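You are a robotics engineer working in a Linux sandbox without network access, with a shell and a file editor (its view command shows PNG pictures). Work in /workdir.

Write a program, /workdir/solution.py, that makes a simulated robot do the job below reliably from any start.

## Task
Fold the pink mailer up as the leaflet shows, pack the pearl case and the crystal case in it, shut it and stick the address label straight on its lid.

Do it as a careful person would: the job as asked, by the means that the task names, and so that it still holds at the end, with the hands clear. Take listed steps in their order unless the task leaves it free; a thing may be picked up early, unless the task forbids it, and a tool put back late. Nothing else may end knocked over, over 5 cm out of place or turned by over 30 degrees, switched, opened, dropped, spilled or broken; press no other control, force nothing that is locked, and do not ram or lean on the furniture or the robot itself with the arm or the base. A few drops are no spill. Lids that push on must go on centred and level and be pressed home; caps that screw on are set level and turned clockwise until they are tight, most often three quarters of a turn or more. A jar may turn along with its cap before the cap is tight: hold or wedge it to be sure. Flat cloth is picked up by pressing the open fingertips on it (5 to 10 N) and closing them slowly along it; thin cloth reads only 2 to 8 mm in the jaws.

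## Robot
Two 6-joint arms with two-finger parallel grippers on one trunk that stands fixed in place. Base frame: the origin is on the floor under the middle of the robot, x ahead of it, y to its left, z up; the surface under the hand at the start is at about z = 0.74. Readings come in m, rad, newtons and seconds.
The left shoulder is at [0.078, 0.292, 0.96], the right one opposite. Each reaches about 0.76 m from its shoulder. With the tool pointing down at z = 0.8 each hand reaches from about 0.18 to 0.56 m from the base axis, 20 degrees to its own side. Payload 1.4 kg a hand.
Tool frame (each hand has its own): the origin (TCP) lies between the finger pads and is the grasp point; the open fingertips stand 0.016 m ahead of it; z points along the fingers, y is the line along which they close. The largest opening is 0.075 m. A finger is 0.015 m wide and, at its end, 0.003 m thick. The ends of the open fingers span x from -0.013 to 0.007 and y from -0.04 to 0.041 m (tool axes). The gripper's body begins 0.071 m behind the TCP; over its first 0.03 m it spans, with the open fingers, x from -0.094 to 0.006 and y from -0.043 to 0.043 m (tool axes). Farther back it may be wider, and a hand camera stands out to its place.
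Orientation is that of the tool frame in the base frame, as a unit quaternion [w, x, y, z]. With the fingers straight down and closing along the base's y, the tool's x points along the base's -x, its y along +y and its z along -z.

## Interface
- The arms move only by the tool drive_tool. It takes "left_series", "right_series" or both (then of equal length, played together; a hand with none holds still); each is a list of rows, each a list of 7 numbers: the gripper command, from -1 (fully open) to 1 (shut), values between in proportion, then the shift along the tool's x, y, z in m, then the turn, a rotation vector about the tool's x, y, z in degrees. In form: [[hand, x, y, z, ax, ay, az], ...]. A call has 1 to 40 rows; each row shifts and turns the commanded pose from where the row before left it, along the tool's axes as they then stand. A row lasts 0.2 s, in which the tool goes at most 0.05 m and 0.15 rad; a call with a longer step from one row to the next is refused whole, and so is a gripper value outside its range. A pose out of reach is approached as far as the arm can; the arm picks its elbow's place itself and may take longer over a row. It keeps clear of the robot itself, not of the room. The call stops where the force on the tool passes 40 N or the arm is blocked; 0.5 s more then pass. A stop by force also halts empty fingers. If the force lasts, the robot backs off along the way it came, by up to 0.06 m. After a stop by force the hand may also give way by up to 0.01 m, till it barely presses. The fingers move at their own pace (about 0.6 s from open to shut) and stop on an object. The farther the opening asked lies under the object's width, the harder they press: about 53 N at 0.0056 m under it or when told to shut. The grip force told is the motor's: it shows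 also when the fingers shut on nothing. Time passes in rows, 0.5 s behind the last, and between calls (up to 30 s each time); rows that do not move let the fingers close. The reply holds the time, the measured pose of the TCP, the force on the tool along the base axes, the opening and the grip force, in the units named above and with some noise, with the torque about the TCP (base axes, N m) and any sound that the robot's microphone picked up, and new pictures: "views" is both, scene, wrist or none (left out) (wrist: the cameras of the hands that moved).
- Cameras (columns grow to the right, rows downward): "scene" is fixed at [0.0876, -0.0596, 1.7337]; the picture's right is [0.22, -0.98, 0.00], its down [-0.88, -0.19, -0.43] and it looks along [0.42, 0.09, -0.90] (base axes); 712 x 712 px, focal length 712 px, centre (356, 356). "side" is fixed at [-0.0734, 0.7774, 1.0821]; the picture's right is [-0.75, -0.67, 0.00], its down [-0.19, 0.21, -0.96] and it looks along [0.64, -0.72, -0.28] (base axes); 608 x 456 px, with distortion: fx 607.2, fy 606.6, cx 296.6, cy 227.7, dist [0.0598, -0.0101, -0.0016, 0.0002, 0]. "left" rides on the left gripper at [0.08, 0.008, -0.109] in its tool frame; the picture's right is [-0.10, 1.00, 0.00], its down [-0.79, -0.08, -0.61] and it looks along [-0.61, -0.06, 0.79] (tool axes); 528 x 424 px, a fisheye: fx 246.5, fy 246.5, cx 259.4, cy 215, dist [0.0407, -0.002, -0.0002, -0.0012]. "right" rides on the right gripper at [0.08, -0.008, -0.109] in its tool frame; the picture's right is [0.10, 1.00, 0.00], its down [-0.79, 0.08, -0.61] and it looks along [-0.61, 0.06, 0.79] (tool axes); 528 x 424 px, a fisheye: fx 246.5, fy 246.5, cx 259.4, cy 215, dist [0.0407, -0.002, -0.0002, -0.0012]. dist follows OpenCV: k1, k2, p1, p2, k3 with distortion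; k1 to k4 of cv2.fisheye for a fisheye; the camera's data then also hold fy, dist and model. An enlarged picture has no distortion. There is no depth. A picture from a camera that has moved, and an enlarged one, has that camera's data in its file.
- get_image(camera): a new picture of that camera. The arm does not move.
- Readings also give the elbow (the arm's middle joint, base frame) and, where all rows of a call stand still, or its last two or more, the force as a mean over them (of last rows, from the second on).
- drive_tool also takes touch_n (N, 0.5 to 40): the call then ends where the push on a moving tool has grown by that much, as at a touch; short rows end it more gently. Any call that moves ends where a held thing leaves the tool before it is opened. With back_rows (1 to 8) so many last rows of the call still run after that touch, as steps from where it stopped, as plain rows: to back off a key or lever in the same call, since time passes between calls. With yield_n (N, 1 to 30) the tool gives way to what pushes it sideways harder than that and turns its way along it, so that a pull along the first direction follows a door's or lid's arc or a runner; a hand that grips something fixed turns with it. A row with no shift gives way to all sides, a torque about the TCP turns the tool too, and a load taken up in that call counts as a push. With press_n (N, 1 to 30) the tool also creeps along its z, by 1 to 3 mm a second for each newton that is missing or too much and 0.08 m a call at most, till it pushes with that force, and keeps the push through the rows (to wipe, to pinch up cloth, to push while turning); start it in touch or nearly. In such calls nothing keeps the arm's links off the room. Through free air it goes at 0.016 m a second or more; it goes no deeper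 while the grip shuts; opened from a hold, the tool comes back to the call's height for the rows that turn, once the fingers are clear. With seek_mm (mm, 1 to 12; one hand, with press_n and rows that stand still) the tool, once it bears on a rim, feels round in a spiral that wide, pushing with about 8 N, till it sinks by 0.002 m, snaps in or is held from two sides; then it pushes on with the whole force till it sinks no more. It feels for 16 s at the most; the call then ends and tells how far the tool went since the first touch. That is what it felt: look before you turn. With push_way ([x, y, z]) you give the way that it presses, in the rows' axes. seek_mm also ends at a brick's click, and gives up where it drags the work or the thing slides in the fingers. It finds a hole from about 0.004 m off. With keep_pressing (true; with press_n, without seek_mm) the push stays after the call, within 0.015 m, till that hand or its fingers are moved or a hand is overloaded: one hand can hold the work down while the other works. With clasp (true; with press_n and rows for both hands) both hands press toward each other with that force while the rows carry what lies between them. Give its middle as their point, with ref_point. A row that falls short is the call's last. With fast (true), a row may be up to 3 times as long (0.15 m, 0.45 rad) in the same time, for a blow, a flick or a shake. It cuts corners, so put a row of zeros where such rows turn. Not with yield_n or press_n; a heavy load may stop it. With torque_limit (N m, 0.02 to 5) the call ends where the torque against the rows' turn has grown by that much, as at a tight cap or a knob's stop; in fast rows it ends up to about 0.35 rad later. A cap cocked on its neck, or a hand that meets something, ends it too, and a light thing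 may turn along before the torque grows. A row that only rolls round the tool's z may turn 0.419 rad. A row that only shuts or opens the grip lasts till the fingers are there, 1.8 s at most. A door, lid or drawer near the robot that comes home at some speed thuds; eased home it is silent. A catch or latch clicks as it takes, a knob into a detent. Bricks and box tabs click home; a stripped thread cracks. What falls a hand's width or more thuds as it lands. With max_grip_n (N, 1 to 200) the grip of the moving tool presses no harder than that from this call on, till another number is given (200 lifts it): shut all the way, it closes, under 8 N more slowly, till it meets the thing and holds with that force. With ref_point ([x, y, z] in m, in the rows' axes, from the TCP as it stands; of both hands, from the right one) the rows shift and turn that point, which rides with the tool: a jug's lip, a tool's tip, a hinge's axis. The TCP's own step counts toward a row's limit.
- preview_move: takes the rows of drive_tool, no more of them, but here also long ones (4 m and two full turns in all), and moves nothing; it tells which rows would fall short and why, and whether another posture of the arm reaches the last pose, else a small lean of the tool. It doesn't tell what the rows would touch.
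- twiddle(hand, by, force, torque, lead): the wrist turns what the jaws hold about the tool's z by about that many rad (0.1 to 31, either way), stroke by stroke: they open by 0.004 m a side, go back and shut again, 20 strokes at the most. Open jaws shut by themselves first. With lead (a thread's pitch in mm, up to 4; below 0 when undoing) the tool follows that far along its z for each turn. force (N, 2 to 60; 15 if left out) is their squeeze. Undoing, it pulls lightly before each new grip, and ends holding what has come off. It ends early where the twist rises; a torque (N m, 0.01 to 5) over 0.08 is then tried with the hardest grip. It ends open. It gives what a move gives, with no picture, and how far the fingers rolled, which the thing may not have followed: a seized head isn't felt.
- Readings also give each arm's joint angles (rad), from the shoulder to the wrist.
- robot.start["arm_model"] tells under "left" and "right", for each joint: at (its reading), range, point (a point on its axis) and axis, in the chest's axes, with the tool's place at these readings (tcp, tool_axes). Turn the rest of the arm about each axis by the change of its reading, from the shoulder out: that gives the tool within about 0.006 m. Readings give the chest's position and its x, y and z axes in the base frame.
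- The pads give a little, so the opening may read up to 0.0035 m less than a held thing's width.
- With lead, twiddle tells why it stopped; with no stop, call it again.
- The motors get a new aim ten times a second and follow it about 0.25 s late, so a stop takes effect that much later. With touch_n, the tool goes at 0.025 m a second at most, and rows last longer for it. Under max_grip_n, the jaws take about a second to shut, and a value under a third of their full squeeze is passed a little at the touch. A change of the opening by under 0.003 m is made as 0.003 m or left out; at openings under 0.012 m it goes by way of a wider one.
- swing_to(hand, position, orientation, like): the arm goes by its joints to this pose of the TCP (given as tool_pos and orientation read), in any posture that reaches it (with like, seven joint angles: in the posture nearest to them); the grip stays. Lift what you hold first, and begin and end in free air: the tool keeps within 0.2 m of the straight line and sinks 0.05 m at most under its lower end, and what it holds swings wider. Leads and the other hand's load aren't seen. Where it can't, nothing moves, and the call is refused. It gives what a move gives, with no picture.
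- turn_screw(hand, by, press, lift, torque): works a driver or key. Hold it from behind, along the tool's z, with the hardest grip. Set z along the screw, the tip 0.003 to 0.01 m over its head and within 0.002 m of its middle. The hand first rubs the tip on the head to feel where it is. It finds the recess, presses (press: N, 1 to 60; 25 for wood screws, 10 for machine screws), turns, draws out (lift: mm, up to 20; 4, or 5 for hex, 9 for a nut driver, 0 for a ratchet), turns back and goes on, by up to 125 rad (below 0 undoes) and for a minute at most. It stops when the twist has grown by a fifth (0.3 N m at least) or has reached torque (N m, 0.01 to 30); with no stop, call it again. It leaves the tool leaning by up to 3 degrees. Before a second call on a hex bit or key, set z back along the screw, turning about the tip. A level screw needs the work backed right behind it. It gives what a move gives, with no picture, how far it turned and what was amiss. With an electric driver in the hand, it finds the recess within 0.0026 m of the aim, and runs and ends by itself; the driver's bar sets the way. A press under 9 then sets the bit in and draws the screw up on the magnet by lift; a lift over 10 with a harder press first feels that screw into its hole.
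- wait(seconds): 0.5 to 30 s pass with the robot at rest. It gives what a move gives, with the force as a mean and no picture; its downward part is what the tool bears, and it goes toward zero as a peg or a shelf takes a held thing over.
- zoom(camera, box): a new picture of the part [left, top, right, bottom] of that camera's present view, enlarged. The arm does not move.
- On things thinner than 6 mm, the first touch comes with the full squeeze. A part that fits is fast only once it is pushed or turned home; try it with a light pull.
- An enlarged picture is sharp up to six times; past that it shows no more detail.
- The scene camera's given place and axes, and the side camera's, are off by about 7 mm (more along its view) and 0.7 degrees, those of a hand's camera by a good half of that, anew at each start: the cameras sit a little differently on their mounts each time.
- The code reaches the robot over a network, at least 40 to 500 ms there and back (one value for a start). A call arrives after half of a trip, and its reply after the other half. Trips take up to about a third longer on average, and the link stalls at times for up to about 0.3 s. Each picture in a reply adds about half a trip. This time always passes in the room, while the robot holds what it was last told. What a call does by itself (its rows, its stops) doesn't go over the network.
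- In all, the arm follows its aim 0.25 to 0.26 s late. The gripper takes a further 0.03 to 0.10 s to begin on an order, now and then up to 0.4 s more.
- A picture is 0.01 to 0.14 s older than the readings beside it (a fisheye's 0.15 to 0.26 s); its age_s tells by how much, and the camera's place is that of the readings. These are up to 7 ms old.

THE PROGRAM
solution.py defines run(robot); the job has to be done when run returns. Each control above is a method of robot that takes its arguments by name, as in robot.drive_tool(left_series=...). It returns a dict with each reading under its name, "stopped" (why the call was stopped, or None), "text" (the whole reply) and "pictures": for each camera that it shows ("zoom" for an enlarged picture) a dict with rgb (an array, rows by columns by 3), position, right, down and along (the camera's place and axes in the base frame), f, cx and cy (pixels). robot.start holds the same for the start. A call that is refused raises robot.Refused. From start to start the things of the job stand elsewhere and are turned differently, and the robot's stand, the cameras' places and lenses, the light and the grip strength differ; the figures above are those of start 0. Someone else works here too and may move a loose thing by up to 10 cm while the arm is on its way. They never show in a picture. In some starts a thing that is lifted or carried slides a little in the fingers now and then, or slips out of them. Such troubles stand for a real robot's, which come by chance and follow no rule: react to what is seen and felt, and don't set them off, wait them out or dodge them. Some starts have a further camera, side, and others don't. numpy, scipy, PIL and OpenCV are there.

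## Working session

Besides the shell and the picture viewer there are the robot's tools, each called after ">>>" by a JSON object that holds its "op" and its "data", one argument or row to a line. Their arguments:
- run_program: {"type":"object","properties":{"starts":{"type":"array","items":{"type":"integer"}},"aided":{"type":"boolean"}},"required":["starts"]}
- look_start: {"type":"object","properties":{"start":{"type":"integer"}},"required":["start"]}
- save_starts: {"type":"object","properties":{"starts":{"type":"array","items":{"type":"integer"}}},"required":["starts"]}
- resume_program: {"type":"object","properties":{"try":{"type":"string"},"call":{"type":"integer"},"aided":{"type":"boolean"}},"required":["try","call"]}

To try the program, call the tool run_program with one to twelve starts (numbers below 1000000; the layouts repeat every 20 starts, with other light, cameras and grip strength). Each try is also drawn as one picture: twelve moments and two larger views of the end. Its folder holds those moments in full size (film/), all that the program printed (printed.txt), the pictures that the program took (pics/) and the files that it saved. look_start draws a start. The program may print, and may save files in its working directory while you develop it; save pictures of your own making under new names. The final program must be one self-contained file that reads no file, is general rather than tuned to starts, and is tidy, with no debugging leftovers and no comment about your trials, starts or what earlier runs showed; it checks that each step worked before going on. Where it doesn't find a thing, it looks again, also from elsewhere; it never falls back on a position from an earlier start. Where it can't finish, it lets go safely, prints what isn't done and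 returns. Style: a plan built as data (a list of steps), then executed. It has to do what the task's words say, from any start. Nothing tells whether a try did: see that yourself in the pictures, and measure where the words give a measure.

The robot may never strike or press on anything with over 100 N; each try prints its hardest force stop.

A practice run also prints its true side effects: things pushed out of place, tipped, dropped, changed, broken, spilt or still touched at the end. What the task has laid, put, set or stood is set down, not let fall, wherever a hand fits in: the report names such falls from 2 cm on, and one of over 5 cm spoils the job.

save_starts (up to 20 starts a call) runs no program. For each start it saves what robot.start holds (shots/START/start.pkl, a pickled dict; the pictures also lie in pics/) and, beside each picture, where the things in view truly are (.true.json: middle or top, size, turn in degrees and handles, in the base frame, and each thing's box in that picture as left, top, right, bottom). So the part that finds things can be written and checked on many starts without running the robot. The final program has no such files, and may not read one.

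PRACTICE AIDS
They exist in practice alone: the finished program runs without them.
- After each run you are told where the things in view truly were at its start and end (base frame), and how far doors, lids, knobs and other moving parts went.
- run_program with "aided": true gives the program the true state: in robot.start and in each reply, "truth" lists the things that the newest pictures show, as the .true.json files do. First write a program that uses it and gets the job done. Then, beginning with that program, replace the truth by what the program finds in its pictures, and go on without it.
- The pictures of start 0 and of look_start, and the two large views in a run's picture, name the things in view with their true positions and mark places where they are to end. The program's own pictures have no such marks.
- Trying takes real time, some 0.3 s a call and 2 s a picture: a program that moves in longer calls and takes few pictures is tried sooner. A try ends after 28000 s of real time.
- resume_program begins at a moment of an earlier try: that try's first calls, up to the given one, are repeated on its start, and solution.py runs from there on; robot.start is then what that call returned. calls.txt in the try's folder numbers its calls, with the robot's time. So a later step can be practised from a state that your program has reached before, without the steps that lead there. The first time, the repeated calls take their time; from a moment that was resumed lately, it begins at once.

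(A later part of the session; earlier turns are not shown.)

View /workdir/view/m.png

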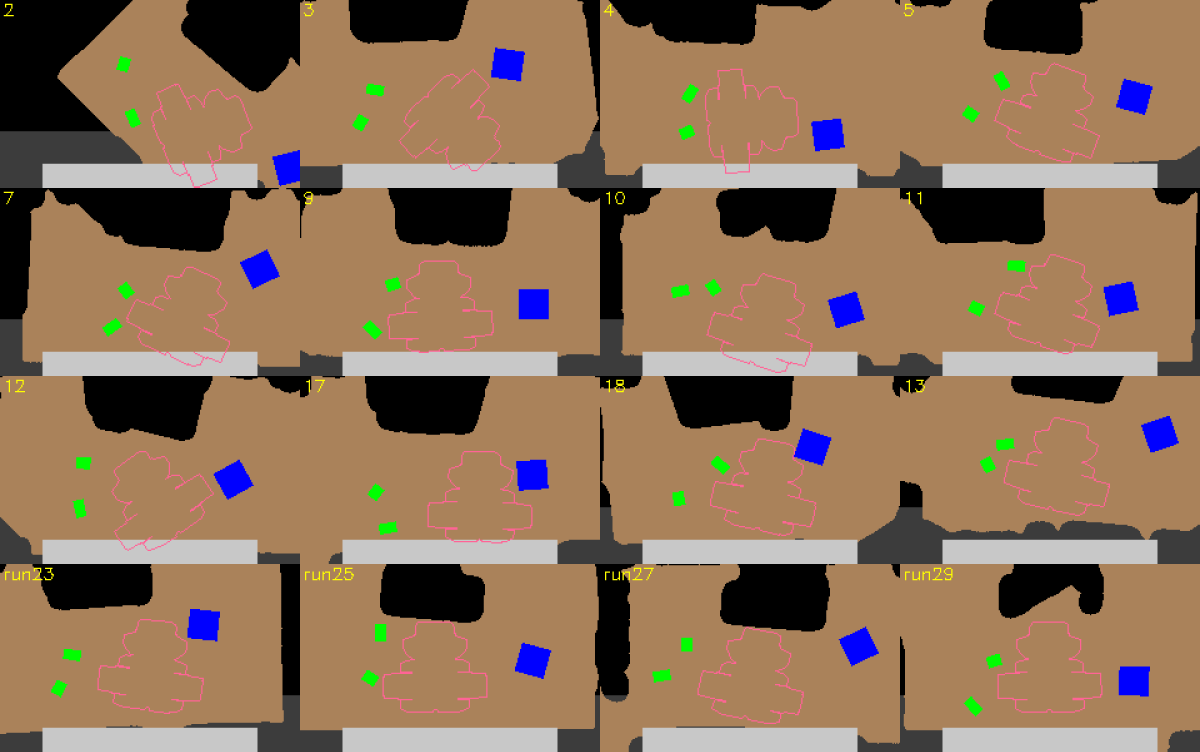

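```bash
cd /workdir/dev; wc -l [a-s]_*.py y_dev.py; cat a_core.py b_rig.py
```

```text
   250 a_core.py
   181 b_rig.py
   123 c_flat.py
   130 d_cal.py
    66 e_card.py
   396 f_see.py
    75 g_room.py
   373 m_moves.py
   112 n_cases.py
   568 p_job.py
    90 y_dev.py
  2364 total
"""Fold the pink mailer, pack the two cases in it, shut it and label it."""
import re
from collections import namedtuple
from functools import cached_property
from itertools import chain, permutations, product

import cv2
import numpy as np
from scipy.ndimage import distance_transform_edt, map_coordinates
from scipy.optimize import least_squares
from scipy.spatial import ConvexHull, cKDTree
from scipy.spatial.transform import Rotation

HANDS = ('left', 'right')
OTHER = {'left': 'right', 'right': 'left'}
SIGN = {'left': 1, 'right': -1}             # each hand's side along the base's y
SIDE = {'left': -1, 'right': 1}             # and along the mailer's x
TABLE = 0.74
X, Y, UP = np.eye(3)
DOWN = np.diag([-1.0, 1.0, -1.0])
TIP = np.array([0.001, 0.0, 0.016])         # middle of the fingers' ends, tool frame
OPENING = 0.075
GIVE = (0.017, 0.04, 0.085, 0.137)          # sag of shoulder, elbow and wrist joints, rad per m of the hand's overhang
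SERVO = 1 / np.array([300, 300, 300, 16, 16, 10])                   # how far a joint's reading gives, rad per N m
FLEX = np.array([0.0017, 0.0017, 0.004, 0.0085, 0.0137, 0.0137])    # and how far it gives unread


class Trouble(Exception):
    """A step that could not be done."""


# ---------------------------------------------------------------- small geometry

def rot(vector):
    return cv2.Rodrigues(np.asarray(vector, float))[0]


def rotvec(matrix):
    return Rotation.from_matrix(matrix).as_rotvec()


def turn(axis, degrees):
    return rot(np.radians(degrees) * np.asarray(axis, float))


def unit(vector):
    vector = np.asarray(vector, float)
    return vector / (np.linalg.norm(vector, axis=-1, keepdims=True) + 1e-12)


def heading(degrees):
    return np.array([np.cos(np.radians(degrees)), np.sin(np.radians(degrees)), 0.0])


def wrap(degrees, period=360.0):
    return (degrees + period / 2) % period - period / 2


def stance(body, tilt=0.0, lean=0.0):
    """Fingers down with the gripper's body toward `body`, then its back end tilted toward `lean`."""
    return turn(heading(lean + 90), tilt) @ turn(UP, body) @ DOWN


def placed(pose):
    """Origin and axes of things that lie on the table at (x, y, turn in degrees)."""
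    pose = np.asarray(pose, float)
    c, s = np.cos(np.radians(pose[..., 2])), np.sin(np.radians(pose[..., 2]))
    axes = np.stack([c, -s, 0 * c, s, c, 0 * c, 0 * c, 0 * c, 0 * c + 1], -1).reshape(c.shape + (3, 3))
    return pose * [1, 1, 0] + TABLE * UP, axes


def in_room(pose, points):
    """Points of a thing's own frame in the base frame, for one pose of it or for many."""
    origin, axes = placed(pose)
    return origin[..., None, :] + np.asarray(points, float) @ np.swapaxes(axes, -1, -2)


def orthonormal(matrix):
    u, _, v = np.linalg.svd(matrix)
    return u @ v


# ---------------------------------------------------------------- arms

class Arm:
    """Closed-form kinematics of one arm, with the joint offsets found by calibration.

    A posture is (azimuth, upper arm's slope, forearm's slope, wrist's slope, side tilt, roll).
    """

    def __init__(self, model, chest):
        used = [0, 1, 3, 4, 5, 6]
        points = np.array(model['point'])[used] + chest
        axes = unit(np.array(model['axis'])[used])
        tool = orthonormal(np.array(model['tool_axes']).T)
        tcp = np.array(model['tcp']) + chest
        self.foot = np.r_[points[0, :2], points[1, 2]]
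        wrist = points[5] + axes[5] * ((points[4] - points[5]) @ axes[5])
        self.lengths = np.linalg.norm(np.diff([self.foot, *points[1:4], wrist], axis=0), axis=1)
        self.hand = tool.T @ (tcp + tool @ TIP - wrist)
        self.home = self.posture(tcp + tool @ TIP, tool)
        across = heading(np.degrees(self.home[0]) + 90)
        pitch = -np.sign(axes[1:4] @ across)
        slopes = np.diag([np.sign(axes[0, 2]), 0, 0, 0, 0, np.sign(axes[5] @ tool[:, 2])])
        slopes[1:4, 1:4] = np.tril(np.ones((3, 3))) * pitch
        tilted = turn(axes[4], 1.0) @ tool
        slopes[4, 4] = np.sign(self.posture(wrist + tilted @ self.hand, tilted)[4] - self.home[4])
        self.to_joints = np.linalg.inv(slopes)
        self.at = np.array(model['at'])[used]
        self.range = np.array(model['range'])[used]
        self.offsets, self.lean = np.zeros(6), np.eye(3)
        self.shift = np.zeros(3)            # what is left of the error at the place where the hand now works
        self.stated = self.mount = None     # the hand camera's place and axes in the tool frame: as given, as found

    def chain(self, posture):
        """Shoulder, elbow, wrist joint, wrist centre, fingertip, and the tool's axes."""
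        g = np.asarray(posture, float)
        c, s = np.cos(g)[..., None], np.sin(g)[..., None]
        out = np.concatenate([c[..., 0, :], s[..., 0, :], 0 * c[..., 0, :]], -1)
        across = np.cross(UP, out)
        points = [self.foot + self.lengths[0] * out]
        for i in (1, 2, 3):
            along = c[..., i, :] * out + s[..., i, :] * UP
            points.append(points[-1] + self.lengths[i] * along)
        z = c[..., 4, :] * along + s[..., 4, :] * across
        x0 = s[..., 3, :] * out - c[..., 3, :] * UP
        x = c[..., 5, :] * x0 + s[..., 5, :] * np.cross(z, x0)
        axes = np.stack([x, np.cross(z, x), z], -1)
        return points + [points[-1] + axes @ self.hand], axes

    def pose(self, posture):
        points, axes = self.chain(posture)
        return points[-1], axes

    def posture(self, tip, axes):
        """The posture for a fingertip pose; NaN where the arm is too short."""
        wrist = tip - axes @ self.hand - self.foot
        out = unit(wrist * [1, 1, 0])
        z = axes[..., 2]
        slope = np.arctan2(z[..., 2], (z * out).sum(-1))
        tilt = np.arcsin(np.clip((z * np.cross(UP, out)).sum(-1), -1, 1))
        x0 = np.sin(slope)[..., None] * out - np.cos(slope)[..., None] * UP
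        roll = np.arctan2((axes[..., 0] * np.cross(z, x0)).sum(-1), (axes[..., 0] * x0).sum(-1))
        r0, upper, fore, link = self.lengths
        r = (wrist * out).sum(-1) - r0 - link * np.cos(slope)
        h = wrist[..., 2] - link * np.sin(slope)
        d = np.hypot(r, h)
        with np.errstate(invalid='ignore'):
            first = np.arctan2(h, r) + np.arccos((upper ** 2 + d ** 2 - fore ** 2) / (2 * upper * d))
            second = np.arctan2(h, r) - np.arccos((fore ** 2 + d ** 2 - upper ** 2) / (2 * fore * d))
        return np.stack([np.arctan2(out[..., 1], out[..., 0]), first, second, slope, tilt, roll], -1)

    def margin(self, posture):
        """How far (rad) the joints are from their ends; negative if out of reach."""
        joints = self.at + (posture - self.home) @ self.to_joints.T
        room = np.minimum(joints - self.range[:, 0], self.range[:, 1] - joints)
        return np.nan_to_num(room, nan=-1.0).min(-1)

    def error(self, posture):
        """How far the true posture is from the one read: the offsets, and the sag under the hand's weight."""
        points, axes = self.chain(posture)
        centre = points[-1] + axes @ [-0.01, 0, -0.11]
        out = unit((points[0] - self.foot) * [1, 1, 0])
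        pitch = np.cumsum([-give * ((centre - points[i]) * out).sum(-1) for i, give in enumerate(GIVE[:3])], 0)
        side = GIVE[3] * np.cross(centre - points[3], -UP) * np.cross(unit(points[3] - points[2]), np.cross(UP, out))
        return self.offsets + np.stack([0 * pitch[0], *pitch, side.sum(-1), 0 * pitch[0]], -1)

    def pose_at(self, posture):
        """The true fingertip pose when this posture is read."""
        tip, axes = self.pose(posture + self.error(posture))
        return self.foot + self.shift + (tip - self.foot) @ self.lean.T, self.lean @ axes

    def read_at(self, tip, axes):
        """The posture that is read at this true fingertip pose."""
        posture = self.posture(self.foot + (tip - self.shift - self.foot) @ self.lean, self.lean.T @ axes)
        return posture - self.error(posture - self.error(posture))

    def give(self, posture, push, softness):
        """How far the posture gives when the fingertip pushes with this force and torque."""
        (tip, axes), (tips, turned) = self.pose(posture), self.pose(posture + 1e-5 * np.eye(6))
        slopes = np.c_[tips - tip, rotvec(turned @ axes.T)] / 1e-5
        to_posture = np.linalg.inv(self.to_joints)
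        return to_posture @ (softness * (to_posture.T @ slopes @ push))

    def arc(self, begin, end, step=0.09):
        """Fingertip poses on the way between two poses when all joints turn evenly."""
        begin, end = self.posture(*begin), self.posture(*end)
        count = int(np.nan_to_num(np.abs(end - begin).max()) / step) + 1
        return self.pose(begin + np.linspace(0, 1, count + 1)[1:, None] * (end - begin))


# ---------------------------------------------------------------- cameras

CELL = 0.005
GRID = np.stack(np.broadcast_arrays(np.arange(-0.1, 0.95, CELL)[:, None], np.arange(-0.75, 0.75, CELL), TABLE), -1)


class View:
    """A picture with its camera's pose and lens."""

    def __init__(self, picture):
        self.rgb = picture['rgb']
        self.size = np.array(self.rgb.shape[1::-1])
        self.position = np.array(picture['position'], float)
        self.axes = orthonormal(np.array([picture['right'], picture['down'], picture['along']], float).T)
        self.focal = np.array([picture['f'], picture.get('fy', picture['f'])], float)
        self.centre = np.array([picture['cx'], picture['cy']], float)
        self.model = picture.get('model')
        self.dist = picture.get('dist')
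        self.doubt = 0.002 if self.model == 'fisheye' else 0.0005     # how far the camera may be from its place, m

    @cached_property
    def colours(self):
        return Colours(self.rgb)

    def scale(self, points):
        """Pixels per m at these points."""
        return self.focal[0] / np.linalg.norm(points.mean(0) - self.position)

    def lens(self, local):
        """Pixels of points that are given in the camera's frame."""
        if self.model == 'fisheye':
            radius = np.hypot(local[..., 0], local[..., 1])
            angle = np.arctan2(radius, local[..., 2])
            bent = angle * (1 + sum(k * angle ** (2 * i + 2) for i, k in enumerate(self.dist)))
            flat = local[..., :2] * (bent / np.maximum(radius, 1e-9))[..., None]
        else:
            flat = local[..., :2] / np.maximum(local[..., 2:], 1e-3)
            if self.model:
                k1, k2, p1, p2, k3 = self.dist
                a, b = flat[..., 0], flat[..., 1]
                r2 = np.minimum(a * a + b * b, 1.5)
                gain = 1 + k1 * r2 + k2 * r2 ** 2 + k3 * r2 ** 3
                flat = np.stack([a * gain + 2 * p1 * a * b + p2 * (r2 + 2 * a * a),
                                 b * gain + p1 * (r2 + 2 * b * b) + 2 * p2 * a * b], -1)
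        return flat * self.focal + self.centre

    def project(self, points):
        return self.lens((np.asarray(points) - self.position) @ self.axes)

    def sample(self, image, pixels):
        flat = np.clip(pixels - 0.5, -9, 9999).astype(np.float32)
        return cv2.remap(image, flat[..., 0], flat[..., 1], cv2.INTER_LINEAR, borderValue=0)

    def inside(self, pixels, border=4):
        return ((pixels > border) & (pixels < self.size - border)).all(-1)

    def from_above(self, image, height=0.0):
        """An image of this view laid on the map's grid, this high over the table."""
        return self.sample(image, self.project(GRID + height * UP))


# ---------------------------------------------------------------- moving the arms

Aim = namedtuple('Aim', 'tip axes gap push rows', defaults=(None, None, None, None, 1))
FREE = np.zeros(6)


def push(force, lever=(0, 0, 0)):
    """Force and torque at the fingertips' middle for a force that acts this far from it."""
    return np.r_[force, np.cross(lever, force)]


def completed(aim, before):
    """The aim with all that it leaves open taken from the aim before it."""
    return Aim(*(old if new is None else new for old, new in zip(before, aim)))


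class Rig:
    """Moves the fingertips through true poses, keeps track of the commands and takes the pictures."""

    def __init__(self, robot):
        self.robot = robot
        self.reading, self.clicks = {}, 0
        self.note(robot.start)
        chest = np.array([0.0, 0.0, robot.start['chest position'][2]])
        self.arms = {h: Arm(robot.start['arm_model'][h], chest) for h in HANDS}
        self.lenses = {name: View(picture) for name, picture in robot.start['pictures'].items()}
        self.fixed = {}     # a fixed camera's true place, and the turn that its given axes are off by
        self.aim, self.command, self.trim, self.adrift = {}, {}, {}, set()
        for h, arm in self.arms.items():
            view, (tip, axes) = self.lenses[h], self.read(h)
            arm.stated = arm.mount = (axes.T @ (view.position - tip), axes.T @ view.axes)
            self.restart(h, self.gap(h))

    def note(self, reply):
        self.reading.update({k: v for k, v in reply.items() if k != 'pictures'})
        self.clicks += sum(line.count('click') for line in reply.get('text', '').splitlines() if line.startswith('heard'))
        return reply

    def call(self, control, **arguments):
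        try:
            return self.note(getattr(self.robot, control)(**arguments))
        except self.robot.Refused as refusal:
            for hand in HANDS:
                self.restart(hand, self.aim[hand].gap)
            raise Trouble(f'{control} was refused: {refusal}') from None

    def restart(self, hand, gap):
        """Take the hand's present pose as its aim, as the robot does after a stop."""
        self.command[hand], self.trim[hand] = self.read(hand), np.zeros(6)
        self.aim[hand] = Aim(*self.where(hand), gap, FREE)
        self.adrift.add(hand)

    def read(self, hand):
        w, x, y, z = self.reading[hand + '_orientation']
        axes = Rotation.from_quat([x, y, z, w]).as_matrix()
        return np.array(self.reading[hand + '_tool_pos']) + axes @ TIP, axes

    def posture(self, hand):
        return self.arms[hand].posture(*self.read(hand))

    def where(self, hand):
        return self.arms[hand].pose_at(self.posture(hand))

    def gap(self, hand):
        return self.reading[hand + '_finger_gap']

    def force(self, hand):
        return np.array(self.reading[hand + '_ft_force'])

    def sweep(self, frames, step, swing):
        """One aim a row for each hand that the frames name."""
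        now = {h: self.aim[h] for h in HANDS if any(h in frame for frame in frames)}
        tracks = {h: [] for h in now}
        for frame in frames:
            goals = {h: completed(frame.get(h, Aim()), now[h]) for h in now}
            legs = {h: (goal.tip - now[h].tip, rotvec(goal.axes @ now[h].axes.T), goal.push - now[h].push)
                    for h, goal in goals.items()}
            needs = [np.linalg.norm(part) / most - 1e-6 for leg in legs.values() for part, most in zip(leg, (step, swing, 6))]
            count = int(np.ceil(max(needs + [goal.rows for goal in goals.values()])))
            for h, (shift, spin, rise) in legs.items():
                tracks[h] += [Aim(now[h].tip + shift * t, rot(spin * t) @ now[h].axes, goals[h].gap, now[h].push + rise * t)
                              for t in np.arange(1, count + 1) / count]
            now = goals
        return tracks

    def play(self, ways, step=0.03, swing=0.11, rest=0, carrying=False, **options):
        """Lead each hand through its list of aims, all in step. Returns why they stopped early, if they did."""
        frames = [{h: way[i] for h, way in ways.items() if i < len(way)} for i in range(max(map(len, ways.values())))]
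        tracks = self.sweep(frames + [{}] * rest, step, swing)
        for h, track in tracks.items():
            postures = self.arms[h].read_at(np.array([t.tip for t in track]), np.array([t.axes for t in track]))
            if self.arms[h].margin(postures).min() < 0.004:
                raise Trouble(f'a pose lies out of the {h} arm\'s reach')
        while any(tracks.values()):
            before = dict(self.aim)
            series = {h + '_series': self.rows(h, track[:40]) for h, track in tracks.items()}
            reply = self.call('drive_tool', **series, **options)
            stop = reply['stopped'] or ('approached as far as' in reply['text'] and 'it fell short')
            if not stop:
                tracks = {h: track[40:] for h, track in tracks.items()}
                continue
            for h in HANDS if reply['stopped'] else [h for h in tracks if h + ' hand out of reach' in reply['text']]:
                self.restart(h, self.aim[h].gap)
            row = re.search(r'stopped in row (\d+)', reply['text'])
            if carrying or not row or 'held thing left' not in reply['text']:
                return stop
            ahead = {h: [before[h]] + tracks.get(h, [before[h]] * max(map(len, tracks.values()))) for h in HANDS}
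            tracks = self.sweep([dict(zip(HANDS, pair)) for pair in zip(*ahead.values())][int(row[1]) - 1:], 0.04, 0.12)
        return None

    def settle(self, hand):
        """Make up for what the joints' friction leaves of the last move."""
        for _ in range(3):
            if np.linalg.norm(self.where(hand)[0] - self.aim[hand].tip) > 0.0006:
                lag = self.arms[hand].read_at(*self.aim[hand][:2]) - self.posture(hand)
                self.trim[hand] = np.clip(self.trim[hand] + lag, -0.04, 0.04)
                self.play({hand: [Aim()]}, rest=2)

    def correct(self, hand, error):
        """Take it that the hand is this far from where it was thought to be."""
        self.arms[hand].shift = self.arms[hand].shift + error
        self.aim[hand] = self.aim[hand]._replace(tip=self.aim[hand].tip + error)

    def travel(self, ways, **options):
        """Swing hands through free air along their lists of aims."""
        self.trim.update({h: np.zeros(6) for h in ways})
        stop = self.play(ways, step=0.04, swing=0.12, **options)
        if stop:
            raise Trouble(f'a hand was held up on its way: {stop}')
        for h in self.adrift & set(ways):
            self.anchor(h)

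    def direct(self, hand, goal):
        """The aims that lead to a goal with all joints turning evenly."""
        return [Aim(*pose, goal.gap, FREE) for pose in zip(*self.arms[hand].arc(self.aim[hand][:2], goal[:2]))]

    def anchor(self, hand):
        """Give the hand its present command anew as an absolute pose, since a stop leaves it unknown."""
        tip, axes = self.command[hand]
        x, y, z, w = Rotation.from_matrix(axes).as_quat().tolist()
        self.call('swing_to', hand=hand, position=(tip - axes @ TIP).tolist(), orientation=[w, x, y, z],
                  like=list(self.reading[hand + '_joint angles']))
        self.adrift.discard(hand)

    def rows(self, hand, track):
        arm, rows = self.arms[hand], []
        for aim in track:
            posture = arm.read_at(aim.tip, aim.axes)
            tip, axes = arm.pose(posture + self.trim[hand] + arm.give(posture, aim.push, SERVO + FLEX))
            old_tip, old_axes = self.command[hand]
            shift = old_axes.T @ (tip - axes @ TIP - old_tip + old_axes @ TIP)
            grip = np.clip(1 - 2 * aim.gap / OPENING, -1, 1)
            rows.append([float(v) for v in (grip, *shift, *np.degrees(rotvec(old_axes.T @ axes)))])
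            self.command[hand], self.aim[hand] = (tip, axes), aim
        return rows

    def camera(self, name):
        """A camera's true place, its true axes and the axes that the robot gives for it."""
        if name in HANDS:
            arm, (tip, axes) = self.arms[name], self.where(name)
            return tip + axes @ arm.mount[0], axes @ arm.mount[1], self.read(name)[1] @ arm.stated[1]
        lens = self.lenses[name]
        position, error = self.fixed.get(name, (lens.position, np.eye(3)))
        return position, error @ lens.axes, lens.axes

    def see(self, name, points=None, border=10):
        """A new view of a camera, put where the camera truly is; with points, enlarged round them. None if they are out of it."""
        if points is None:
            picture = self.call('get_image', camera=name)['pictures'][name]
        else:
            lens, (position, axes, _) = self.lenses[name], self.camera(name)
            pixels = lens.lens((np.reshape(points, (-1, 3)) - position) @ axes)
            low, high = np.maximum(pixels.min(0) - border, 0), np.minimum(pixels.max(0) + border, lens.size)
            if (high - low).min() < border:
                return None
            picture = self.call('zoom', camera=name, box=[int(v) for v in (*low, *high)])['pictures']['zoom']
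        view, (position, axes, given) = View(picture), self.camera(name)
        view.position, view.axes = position, axes @ given.T @ view.axes
        return view
```

```bash
cd /workdir/dev; cat m_moves.py
```

```text
# ---------------------------------------------------------------- moves, as data in a thing's own frame

Move = namedtuple('Move', 'verb hand aims options')
NONE = np.zeros(3)


def aim(point, axes, gap=0.0, finger=NONE, force=NONE, rows=1):
    """An aim given in mm. With `finger`, the point is for the fingertip on that side; `force` is what it pushes with."""
    offset = axes[:, 1] * np.sign(axes[:, 1] @ finger) * gap / 2000
    return Aim(np.asarray(point) / 1000 - offset, axes, gap / 1000, push(force, offset), rows)


def pointing(body, tilt=0.0, lean=0.0):
    """A stance in the mailer's frame; its directions are counted from the mailer's y, toward its left."""
    return stance(body + 90, tilt, lean + 90)


def approach(hand, goal, by='mailer'):
    """Through free air, round whatever is in the way; from there the hand's camera checks where this thing is."""
    return Move('approach', hand, [goal], {'by': by})


def go(hand, *aims, **options):
    """Straight from aim to aim."""
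    return Move('go', hand, aims, options)


def leave(hand, *aims, **options):
    """Like go; then the hand is free and returns to its lookout."""
    return Move('leave', hand, aims, options)


def spare(hand, *aims):
    """Aims that are not gone to, but for which there has to be room."""
    return Move('spare', hand, aims, {})


def held(hand, name, width):
    """The fingers should now have a thing of this width (mm) between them."""
    return Move('held', hand, (), {'name': name, 'width': width / 1000})


def hold(seconds=7):
    """A crease takes its set while it is held."""
    return Move('hold', None, (), {'seconds': seconds})


def look(**bent):
    """Find the mailer anew; the keywords tell which creases should have changed, and to what."""
    return Move('look', None, (), {'bent': {name.replace('_', ' '): angle for name, angle in bent.items()}})


def crease(name, along):
    """A point of a flat flap's crease, the way the flap runs from there, and its length."""
    _, start, way, outline = PANELS[name]
    out = np.array([*way, 0.0])
    point = np.array([*start, 1.6]) + np.abs(np.cross(out, UP)) * along
    return point, out, ((np.array(outline) - start) @ way).max()


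def if_small(deviation, most):
    """A felt deviation, or none if it is too large to be one, as when the moves are only rehearsed."""
    return deviation * (abs(deviation) < most)


def rest_angle(held):
    """Where a crease springs back to after it was held at this angle."""
    return 0.65 * (held - 12)


# ---------------------------------------------------------------- folding the tray

def flip(job, hand, name, along, body, most):
    """Lift a flat flap: one fingertip bears on the card inside the crease, the other on the flap's edge, and the hand rolls."""
    hinge, out, length = crease(name, along)
    inset, press, squeezed = 3, 12, 0.03

    def axes(angle):
        return turn(np.cross(out, UP), angle) @ pointing(body)

    def heel(beyond, height, force=NONE, rows=1):
        return aim(hinge + out * (length + beyond) + (height - 1.6) * UP, axes(-4), length + inset, out, force, rows)

    def toe(angle, gap, force, height=0, rows=1):
        return aim(hinge - out * inset + height * UP, axes(angle), gap, -out, -force * UP, rows)

    def gap():
        return length + min(if_small(job.rig.gap(hand) * 1000 - length, 9), inset)

    last = toe(most + 2, length, 0)
    yield spare(hand, last._replace(tip=last.tip - 0.01 * out))
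    yield approach(hand, heel(3, 60))
    yield go(hand, heel(3, 4), rest=2, settle=True)
    yield go(hand, heel(3, 0, -2 * UP), heel(-2, 0, -2 * UP - 1.5 * out, 7), rest=1)
    hinge = hinge + out * if_small((job.fingertip(hand) - heel(0, 0).tip) @ out * 1000, 12)
    yield go(hand, toe(-1.5, length + inset, press)._replace(push=push(-press * UP)), rest=1)
    yield go(hand, Aim(gap=squeezed), rest=4, max_grip_n=11)
    span = gap()
    yield go(hand, *[toe(a, span - inset * (1 - np.cos(np.radians(a))) - a / 30, press)._replace(gap=squeezed)
                     for a in np.linspace(2, most, most // 3)], rest=1)
    yield hold(5)
    span = gap()
    yield go(hand, toe(most / 2, span, 0.6 * press)._replace(gap=squeezed), swing=0.08)
    yield leave(hand, toe(most / 2, span + 12, 0, 3, 3), toe(most / 2, span + 12, 0, 60), max_grip_n=200)


def sweep(job, hand, name, along, body, lean, last, pin_at, pin_axes, force):
    """Get under a lifted flap and lay it over while the other hand pins the base."""
    hinge, out, length = crease(name, along)
    axes = turn(np.cross(out, UP), -lean) @ pointing(body)
    first, rest, helper = np.clip(job.angles[name], 6, 90), rest_angle(last), OTHER[hand]

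    def way(angle):
        return out * np.cos(np.radians(angle)) + UP * np.sin(np.radians(angle))

    def at(angle, off=0, force=0, height=0, rows=1):
        edge, face = hinge - PIVOT * UP + length * way(angle), max(angle, 101 - lean)
        depth = np.interp(angle, [35, 70], [min(length * way(first)[2], 12), 12])
        return aim(edge - depth * way(face) - (2.5 + off) * way(face + 90) + height * UP, axes, 0, NONE, force * way(face + 90), rows)

    def pin(height, force=0, rows=1):
        return aim((*pin_at, height), pin_axes, force=-force * UP, rows=rows)

    yield approach(hand, at(first, 9, 0, 50))
    yield approach(helper, pin(85))
    yield go(helper, pin(6), pin(1.6, rows=2), pin(1.6, 14), rest=1)
    yield go(hand, at(first, 9), rest=1)
    yield go(hand, at(first, 0, force, rows=3), *[at(a, 0, force) for a in (*np.arange(first + 5, last, 5), last)], rest=2)
    yield hold()
    yield go(hand, *[at(a, 2) for a in np.linspace(last, rest - 5, 7)], at(rest - 5, 8), at(rest - 5, 10, 0, 55), rest=1)
    yield leave(helper, pin(1.6), pin(90))
    yield leave(hand)


def front_grip(job, hand, gap, height=0, force=0, rows=1):
    """An aim on the raised front wall, near this hand's end of it."""
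    side, wall = SIDE[hand], np.clip(job.angles['front'], 80, 92)
    axes = turn(X, 90 - wall) @ pointing(side * 90, 32, -side * 90)
    return aim(on_panel('front', (side * 42, -76.6 - height, PIVOT), {'front': wall}), axes, gap, force=-force * UP, rows=rows)


def take_front(job, hand):
    yield approach(hand, front_grip(job, hand, 32, 55))
    yield go(hand, front_grip(job, hand, 32), rest=1)
    yield go(hand, front_grip(job, hand, 0), rest=2, max_grip_n=30)
    yield go(hand, front_grip(job, hand, 0, force=4))


def release_front(job, hand):
    yield leave(hand, Aim(push=FREE), Aim(gap=0.024, rows=3), front_grip(job, hand, 24, 70))


def round_corner(hand, corner, inward, angle, off=0, force=0, rise=0, rows=1):
    """An aim that leads a flap round its upright crease at `corner` with one finger, the other one behind its wall."""
    side, c, s = SIDE[hand], np.cos(np.radians(angle)), np.sin(np.radians(angle))
    normal = -side * s * X + c * inward
    point = corner + side * (30 * c + 6) * X + (30 * s - 4 * np.clip(3 * c, 0, 1)) * inward + rise * UP - (1 + off) * normal
    gap = min(60, (point - corner) @ inward + 1.3 + np.interp(angle, [90, 135], [14, 0])) if angle > 60 else 45
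    return aim(point, pointing(side * 90, 38, -side * 90), gap, inward, force * normal, rows)


def fold_front_ear(job, hand):
    def at(*how, **more):
        return round_corner(hand, np.array([SIDE[hand] * 89.4, -54, 23]), Y, *how, **more)

    yield from take_front(job, OTHER[hand])
    yield approach(hand, at(0, 10, rise=55))
    yield go(hand, at(0, 10), rest=1)
    yield go(hand, *[at(a, 0, np.interp(a, [0, 110, 135], [0.4, 1, 0])) for a in range(0, 136, 9)], rest=1)
    yield go(hand, at(150, rows=2), at(163, rows=2)._replace(gap=0.012), rest=2)
    yield hold()
    yield go(hand, *[at(a, 1, rows=2) for a in (150, 130, 110, 95)], at(92, 6), at(92, 6, rise=50), rest=1)
    yield from release_front(job, OTHER[hand])
    yield leave(hand)


def ear_grip(wall, lean, gap, force=0, height=0, out=0, rows=1):
    """An aim on the right back ear, by which the right hand turns the back wall; `out` swings the ear outward."""
    point = on_panel('right back ear', (110.4, 73, PIVOT), {'back': wall, 'right back ear': 90 - out})
    return aim(point + height * UP, turn(UP, out) @ pointing(0, lean, 180), gap, force=-force * UP, rows=rows)


def turn_back(first, last):
    yield approach('right', ear_grip(first, -8, 26, height=50))
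    yield go('right', ear_grip(first, -8, 26), rest=1, settle=True)
    yield go('right', ear_grip(first, -8, 0), rest=3, max_grip_n=200)
    yield go('right', *[ear_grip(a, a - first - 8, 0, 3) for a in np.linspace(first, last, 13)], rest=2)


def lift_back(job):
    """The first part of the back wall's way. The left hand keeps its hold, for the lid's weight might tip the blank."""
    first = job.angles['back']
    if 'left' not in job.busy:
        yield from take_front(job, 'left')
        yield look()
    yield from turn_back(first, 62)
    yield hold()
    yield go('right', *[ear_grip(a, a - first - 8, 0, 1) for a in np.linspace(62, 33, 5)], rest=1)
    yield leave('right', ear_grip(33, 25 - first, 20, rows=3), ear_grip(33, 25 - first, 20, height=60))


def roll_side(job, hand):
    """Raise a side wall, roll its inner wall over the ears and press the tabs home."""
    side = SIDE[hand]

    def under(outer, top, inner, along, off):
        angles = np.radians(np.cumsum([outer, top, inner]))
        ways = np.c_[np.cos(angles), np.sin(angles)]
        return (92, PIVOT) + np.array([54.6, 5.8, along]) @ ways + off * ways[2, ::-1] * (1, -1)

    def rolling(point, tilt, gap):
        axes = turn(Y, side * tilt) @ pointing(0, np.interp(tilt, [45, 62], [32, 20]), 180)
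        return aim((side * point[0], 0, point[1]), axes, gap, -side * X)

    def pressing(spin, lean, tilt, gap, x, y, z, force=0):
        return aim((side * x + slid, y, z), turn(Y, side * tilt) @ pointing(side * spin, lean, 180), gap, side * X + Y, -force * UP)

    def roll(*stations, rest=1, **options):
        return go(hand, *[rolling(*s) for s in stations], step=0.007, swing=0.07, rest=rest, **options)

    def press(*stations, rest=1):
        return go(hand, *[pressing(*s) for s in stations], step=0.005, swing=0.06, rest=rest)

    yield approach(hand, rolling((212, 70), 45, 0))
    yield roll(((210, 7), 45, 0))
    yield roll(((196, 8), 45, 0), ((192, 22), 45, 0), ((185, 36), 45, 0), (under(22, 11, 31, 40, 2), 45, 20),
               (under(37, 17, 36, 38, 2), 45, 50), (under(55, 30, 40, 36, 1), 45, 50), ((76, 77), 45, 52))
    yield roll(((66, 62), 45, 44))
    yield roll(((64, 46), 36, 38), ((64, 38), 28, 34))
    yield roll(((70, 30), 14, 24))
    yield roll(((78, 28), 4, 15))
    yield roll(((85, 26), 0, 7), rest=3, max_grip_n=12)
    yield hold()
    slid, clicks = if_small(1000 * job.fingertip(hand)[0] - side * 89, 9), job.rig.clicks
    yield press((0, 32, 0, 14, 92.8, 0, 26), (0, 32, 0, 14, 92.8, 0, 42))
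    yield press((20, 32, 3, 20, 95, 2, 46), (40, 30, 8, 30, 96, 8, 51))
    yield press((55, 28, 14, 40, 94.5, 16, 55), (68, 28, 18, 48, 93, 24, 57))
    yield press((75, 28, 18, 50, 92, 30, 58.5, 1), (78, 28, 18, 50, 88, 31, 59.5, 3))
    yield press((76, 27, 10, 54, 89, 32, 59, 4), rest=2)
    yield press((76, 27, 2, 58, 90, 32, 59, 4), (77, 27, -4, 58, 90, 32, 59, 4), rest=2)
    for spin in (80, 82, 84, 78, 86):   # the near finger swings the inner wall out till its tabs find their slots
        yield press((spin, 27, -7, 58, 90, 32, 59, 4), rest=2)
        yield press((spin, 27, -7, 58, 90, 32, 58, 13), rest=2)
        yield press((spin, 27, -7, 58, 90, 32, 58, 18), rest=2)
        if job.rig.clicks >= clicks + 2:
            break
        yield press((spin, 27, -7, 58, 90, 32, 59.5, 2))
    yield press((77, 27, -4, 58, 88, 32, 58))
    yield leave(hand, pressing(74, 27, 0, 58, 86, 32, 100), step=0.005)


def lock_left(job):
    """Stand the back wall up and keep it there till the left side wall has caught its ear."""
    first = np.clip(job.angles['back'], 25, 85)
    lean = 91 - first - 8
    if 'left' not in job.busy:
        yield from take_front(job, 'left')
        yield look()
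    yield from turn_back(first, 91)
    yield go('right', ear_grip(91, lean, 0, 6))
    yield from release_front(job, 'left')
    yield go('right', *[ear_grip(91, lean, 0, 6, out=a) for a in (9, 18, 27)], rest=1)
    yield look(back=91, right_back_ear=63)
    yield from roll_side(job, 'left')
    yield go('right', *[ear_grip(91, lean, 0, 3, out=a) for a in (18, 9, 0, -8)], rest=1)
    last = ear_grip(91, lean, 16, out=-8, rows=3)
    yield leave('right', last, Aim(last.tip - 0.07 * last.axes[:, 2] + 0.03 * UP))


def on_ridge(height, force=0, rows=1):
    """An aim for the left hand on the locked left wall, where it pins the tray."""
    return aim((-89.3 - 0.7 * max(height - 62, 0), 0, height), turn(Y, -35) @ pointing(0), force=-force * UP, rows=rows)


def lock_right(job):
    def pin(height, force=0, rows=1):
        return aim((-74.7, 0, 58.1 + height), turn(Y, -62) @ pointing(-90), 40, force=-force * UP, rows=rows)

    yield approach('left', pin(35))
    yield go('left', pin(4), pin(0, rows=2), pin(0, 10), rest=1)
    yield from roll_side(job, 'right')
    yield leave('left', pin(0), pin(80))


# ---------------------------------------------------------------- folding the lid and shutting it

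def fold_wing(job, hand, tight=23):
    side, helper = SIDE[hand], OTHER[hand]
    axes = pointing(-side * 90, 38, side * 90)

    def lid(gap, back, rows=1):
        return aim(np.array([-side * 45, 53.4, 128]) - back * axes[:, 2], axes, gap, rows=rows)

    def at(*how, **more):
        return round_corner(hand, np.array([side * 82.4, 53.4, 122]), -Y, *how, **more)

    yield approach(helper, lid(36, 105))
    yield go(helper, lid(36, 0), rest=1, settle=True)
    yield go(helper, lid(0, 0), rest=2, max_grip_n=30)
    yield approach(hand, at(0, 10, rise=50))
    yield go(hand, at(0, 10), rest=1)
    yield go(hand, *[at(a, 0, np.interp(a, [0, 110, 135], [0.3, 1.5, 0])) for a in range(0, 136, 9)], rest=1)
    yield go(hand, aim((side * 40, 54.2, 122), at(0).axes, tight, Y, rows=4), rest=2)
    yield hold()
    yield leave(hand, *[at(a, 1, rows=2) for a in (135, 120, 105, 92, 82)], at(78, 6), at(78, 6, rise=45))
    yield leave(helper, lid(30, 0, 3), lid(30, 105))


def pin_ridge():
    yield approach('left', on_ridge(100))
    yield go('left', on_ridge(62), rest=1, settle=True)
    yield go('left', on_ridge(57.5, rows=2), on_ridge(57.5, 18), rest=1)


def fold_tuck(job):
    """Pinch the tuck flap down to its crease and turn it while the lid leans back."""
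    def at(lid, tuck, gap, along=9, aside=0, rows=1):
        point = on_panel('tuck', (25 + aside, 207.3 + along, PIVOT), {'back': 89.4, 'lid': lid, 'tuck': tuck})
        return aim(point, turn(X, lid + tuck) @ pointing(90, 20, -90), gap, rows=rows)

    lid, tuck = job.angles['lid'], job.angles['tuck']
    yield from pin_ridge()
    yield approach('right', at(lid, tuck, 36, 20, 95))
    yield go('right', at(lid, tuck, 36, 20), at(lid, tuck, 36), rest=1, settle=True)
    yield go('right', at(lid, tuck, 0), rest=2, max_grip_n=40)
    yield go('right', *[at(*stage) for stage in np.linspace((lid, tuck, 0, 9), (-30, 106, 0, 5), 18)], rest=1)
    yield hold()
    yield leave('right', *[at(*stage) for stage in np.linspace((-30, 106, 0, 5), (-9, 58, 0, 5), 6)],
                at(-9, 58, 24, 5, rows=3), at(-9, 58, 24, 40, 20), at(-9, 58, 24, 45, 100))
    yield leave('left', on_ridge(57.5), on_ridge(120))


def shut(job):
    """Bring the lid down with the far fingertip while the near one curls the tuck flap in behind the front wall."""
    def on(panel, along, lid, tuck=0):
        return on_panel(panel, (25, PANELS[panel][1][1] + along, 0), {'back': 91, 'lid': lid, 'tuck': tuck})

    def spanning(lid, along, near, force=NONE, rows=1):
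        far = on('lid', along, lid)
        span = far - near
        bearing = 110 * np.radians(0.5 * lid + 10) * (lid > 0) / along * turn(X, lid) @ -Y
        axes = turn(X, np.degrees(np.arctan2(span[2], span[1]))) @ pointing(90, 10, -90)
        return aim((far + near) / 2 + UP, axes, min(np.linalg.norm(span), 75), rows=rows)._replace(
            push=push(bearing, span / 2000) + push(force, -span / 2000))

    def both(lid, tuck, along, out):
        return spanning(lid, along, on('tuck', out, lid, tuck), 87 * np.radians(max(tuck - 62, 0)) / out * turn(X, lid + tuck) @ -Y)

    def one(lid, along, lean=0, gap=75, rows=1):
        return spanning(lid, along, on('lid', along, lid) - gap * (turn(X, lean) @ Y), rows=rows)

    def slowly(*aims, step=0.004):
        return go('right', *aims, step=step, rest=2)

    begin, end = one(min(job.angles['lid'], 0) - 8, 85), one(90, 80)
    yield from pin_ridge()
    yield approach('right', begin._replace(tip=begin.tip + (0.11, 0, 0.035)))
    yield slowly(begin._replace(tip=begin.tip + 0.035 * UP), begin, step=0.03)
    yield slowly(*[one(a, np.interp(a, [-15, 45], [80, 72]), np.interp(a, [0, 45], [0, -18])) for a in range(-15, 46, 5)], step=0.01)
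    yield slowly(one(45, 72, -18, 54, 3), both(45, 62, 70, 35), step=0.006)
    yield slowly(*[both(*stage) for stage in np.linspace((45, 62, 70, 35), (47, 120, 67, 33), 11)[1:]], step=0.006)
    yield slowly(both(60, 117, 67, 31))
    yield slowly(both(66, 115, 67, 30))
    yield slowly(both(75, 112, 67, 28))
    yield slowly(one(76, 68, 25, 36), one(76, 68, 8, 36))
    yield slowly(one(77, 70, 5, 50), one(78, 76, 3, 72))
    yield slowly(one(85, 80), end)
    for force in (3, 6):
        yield slowly(end._replace(push=push(-force * UP, 0.0375 * Y)))
    yield leave('right', end._replace(push=FREE), Aim(end.tip + 0.07 * UP), step=0.01)
    yield leave('left', on_ridge(57.5), on_ridge(120))
```

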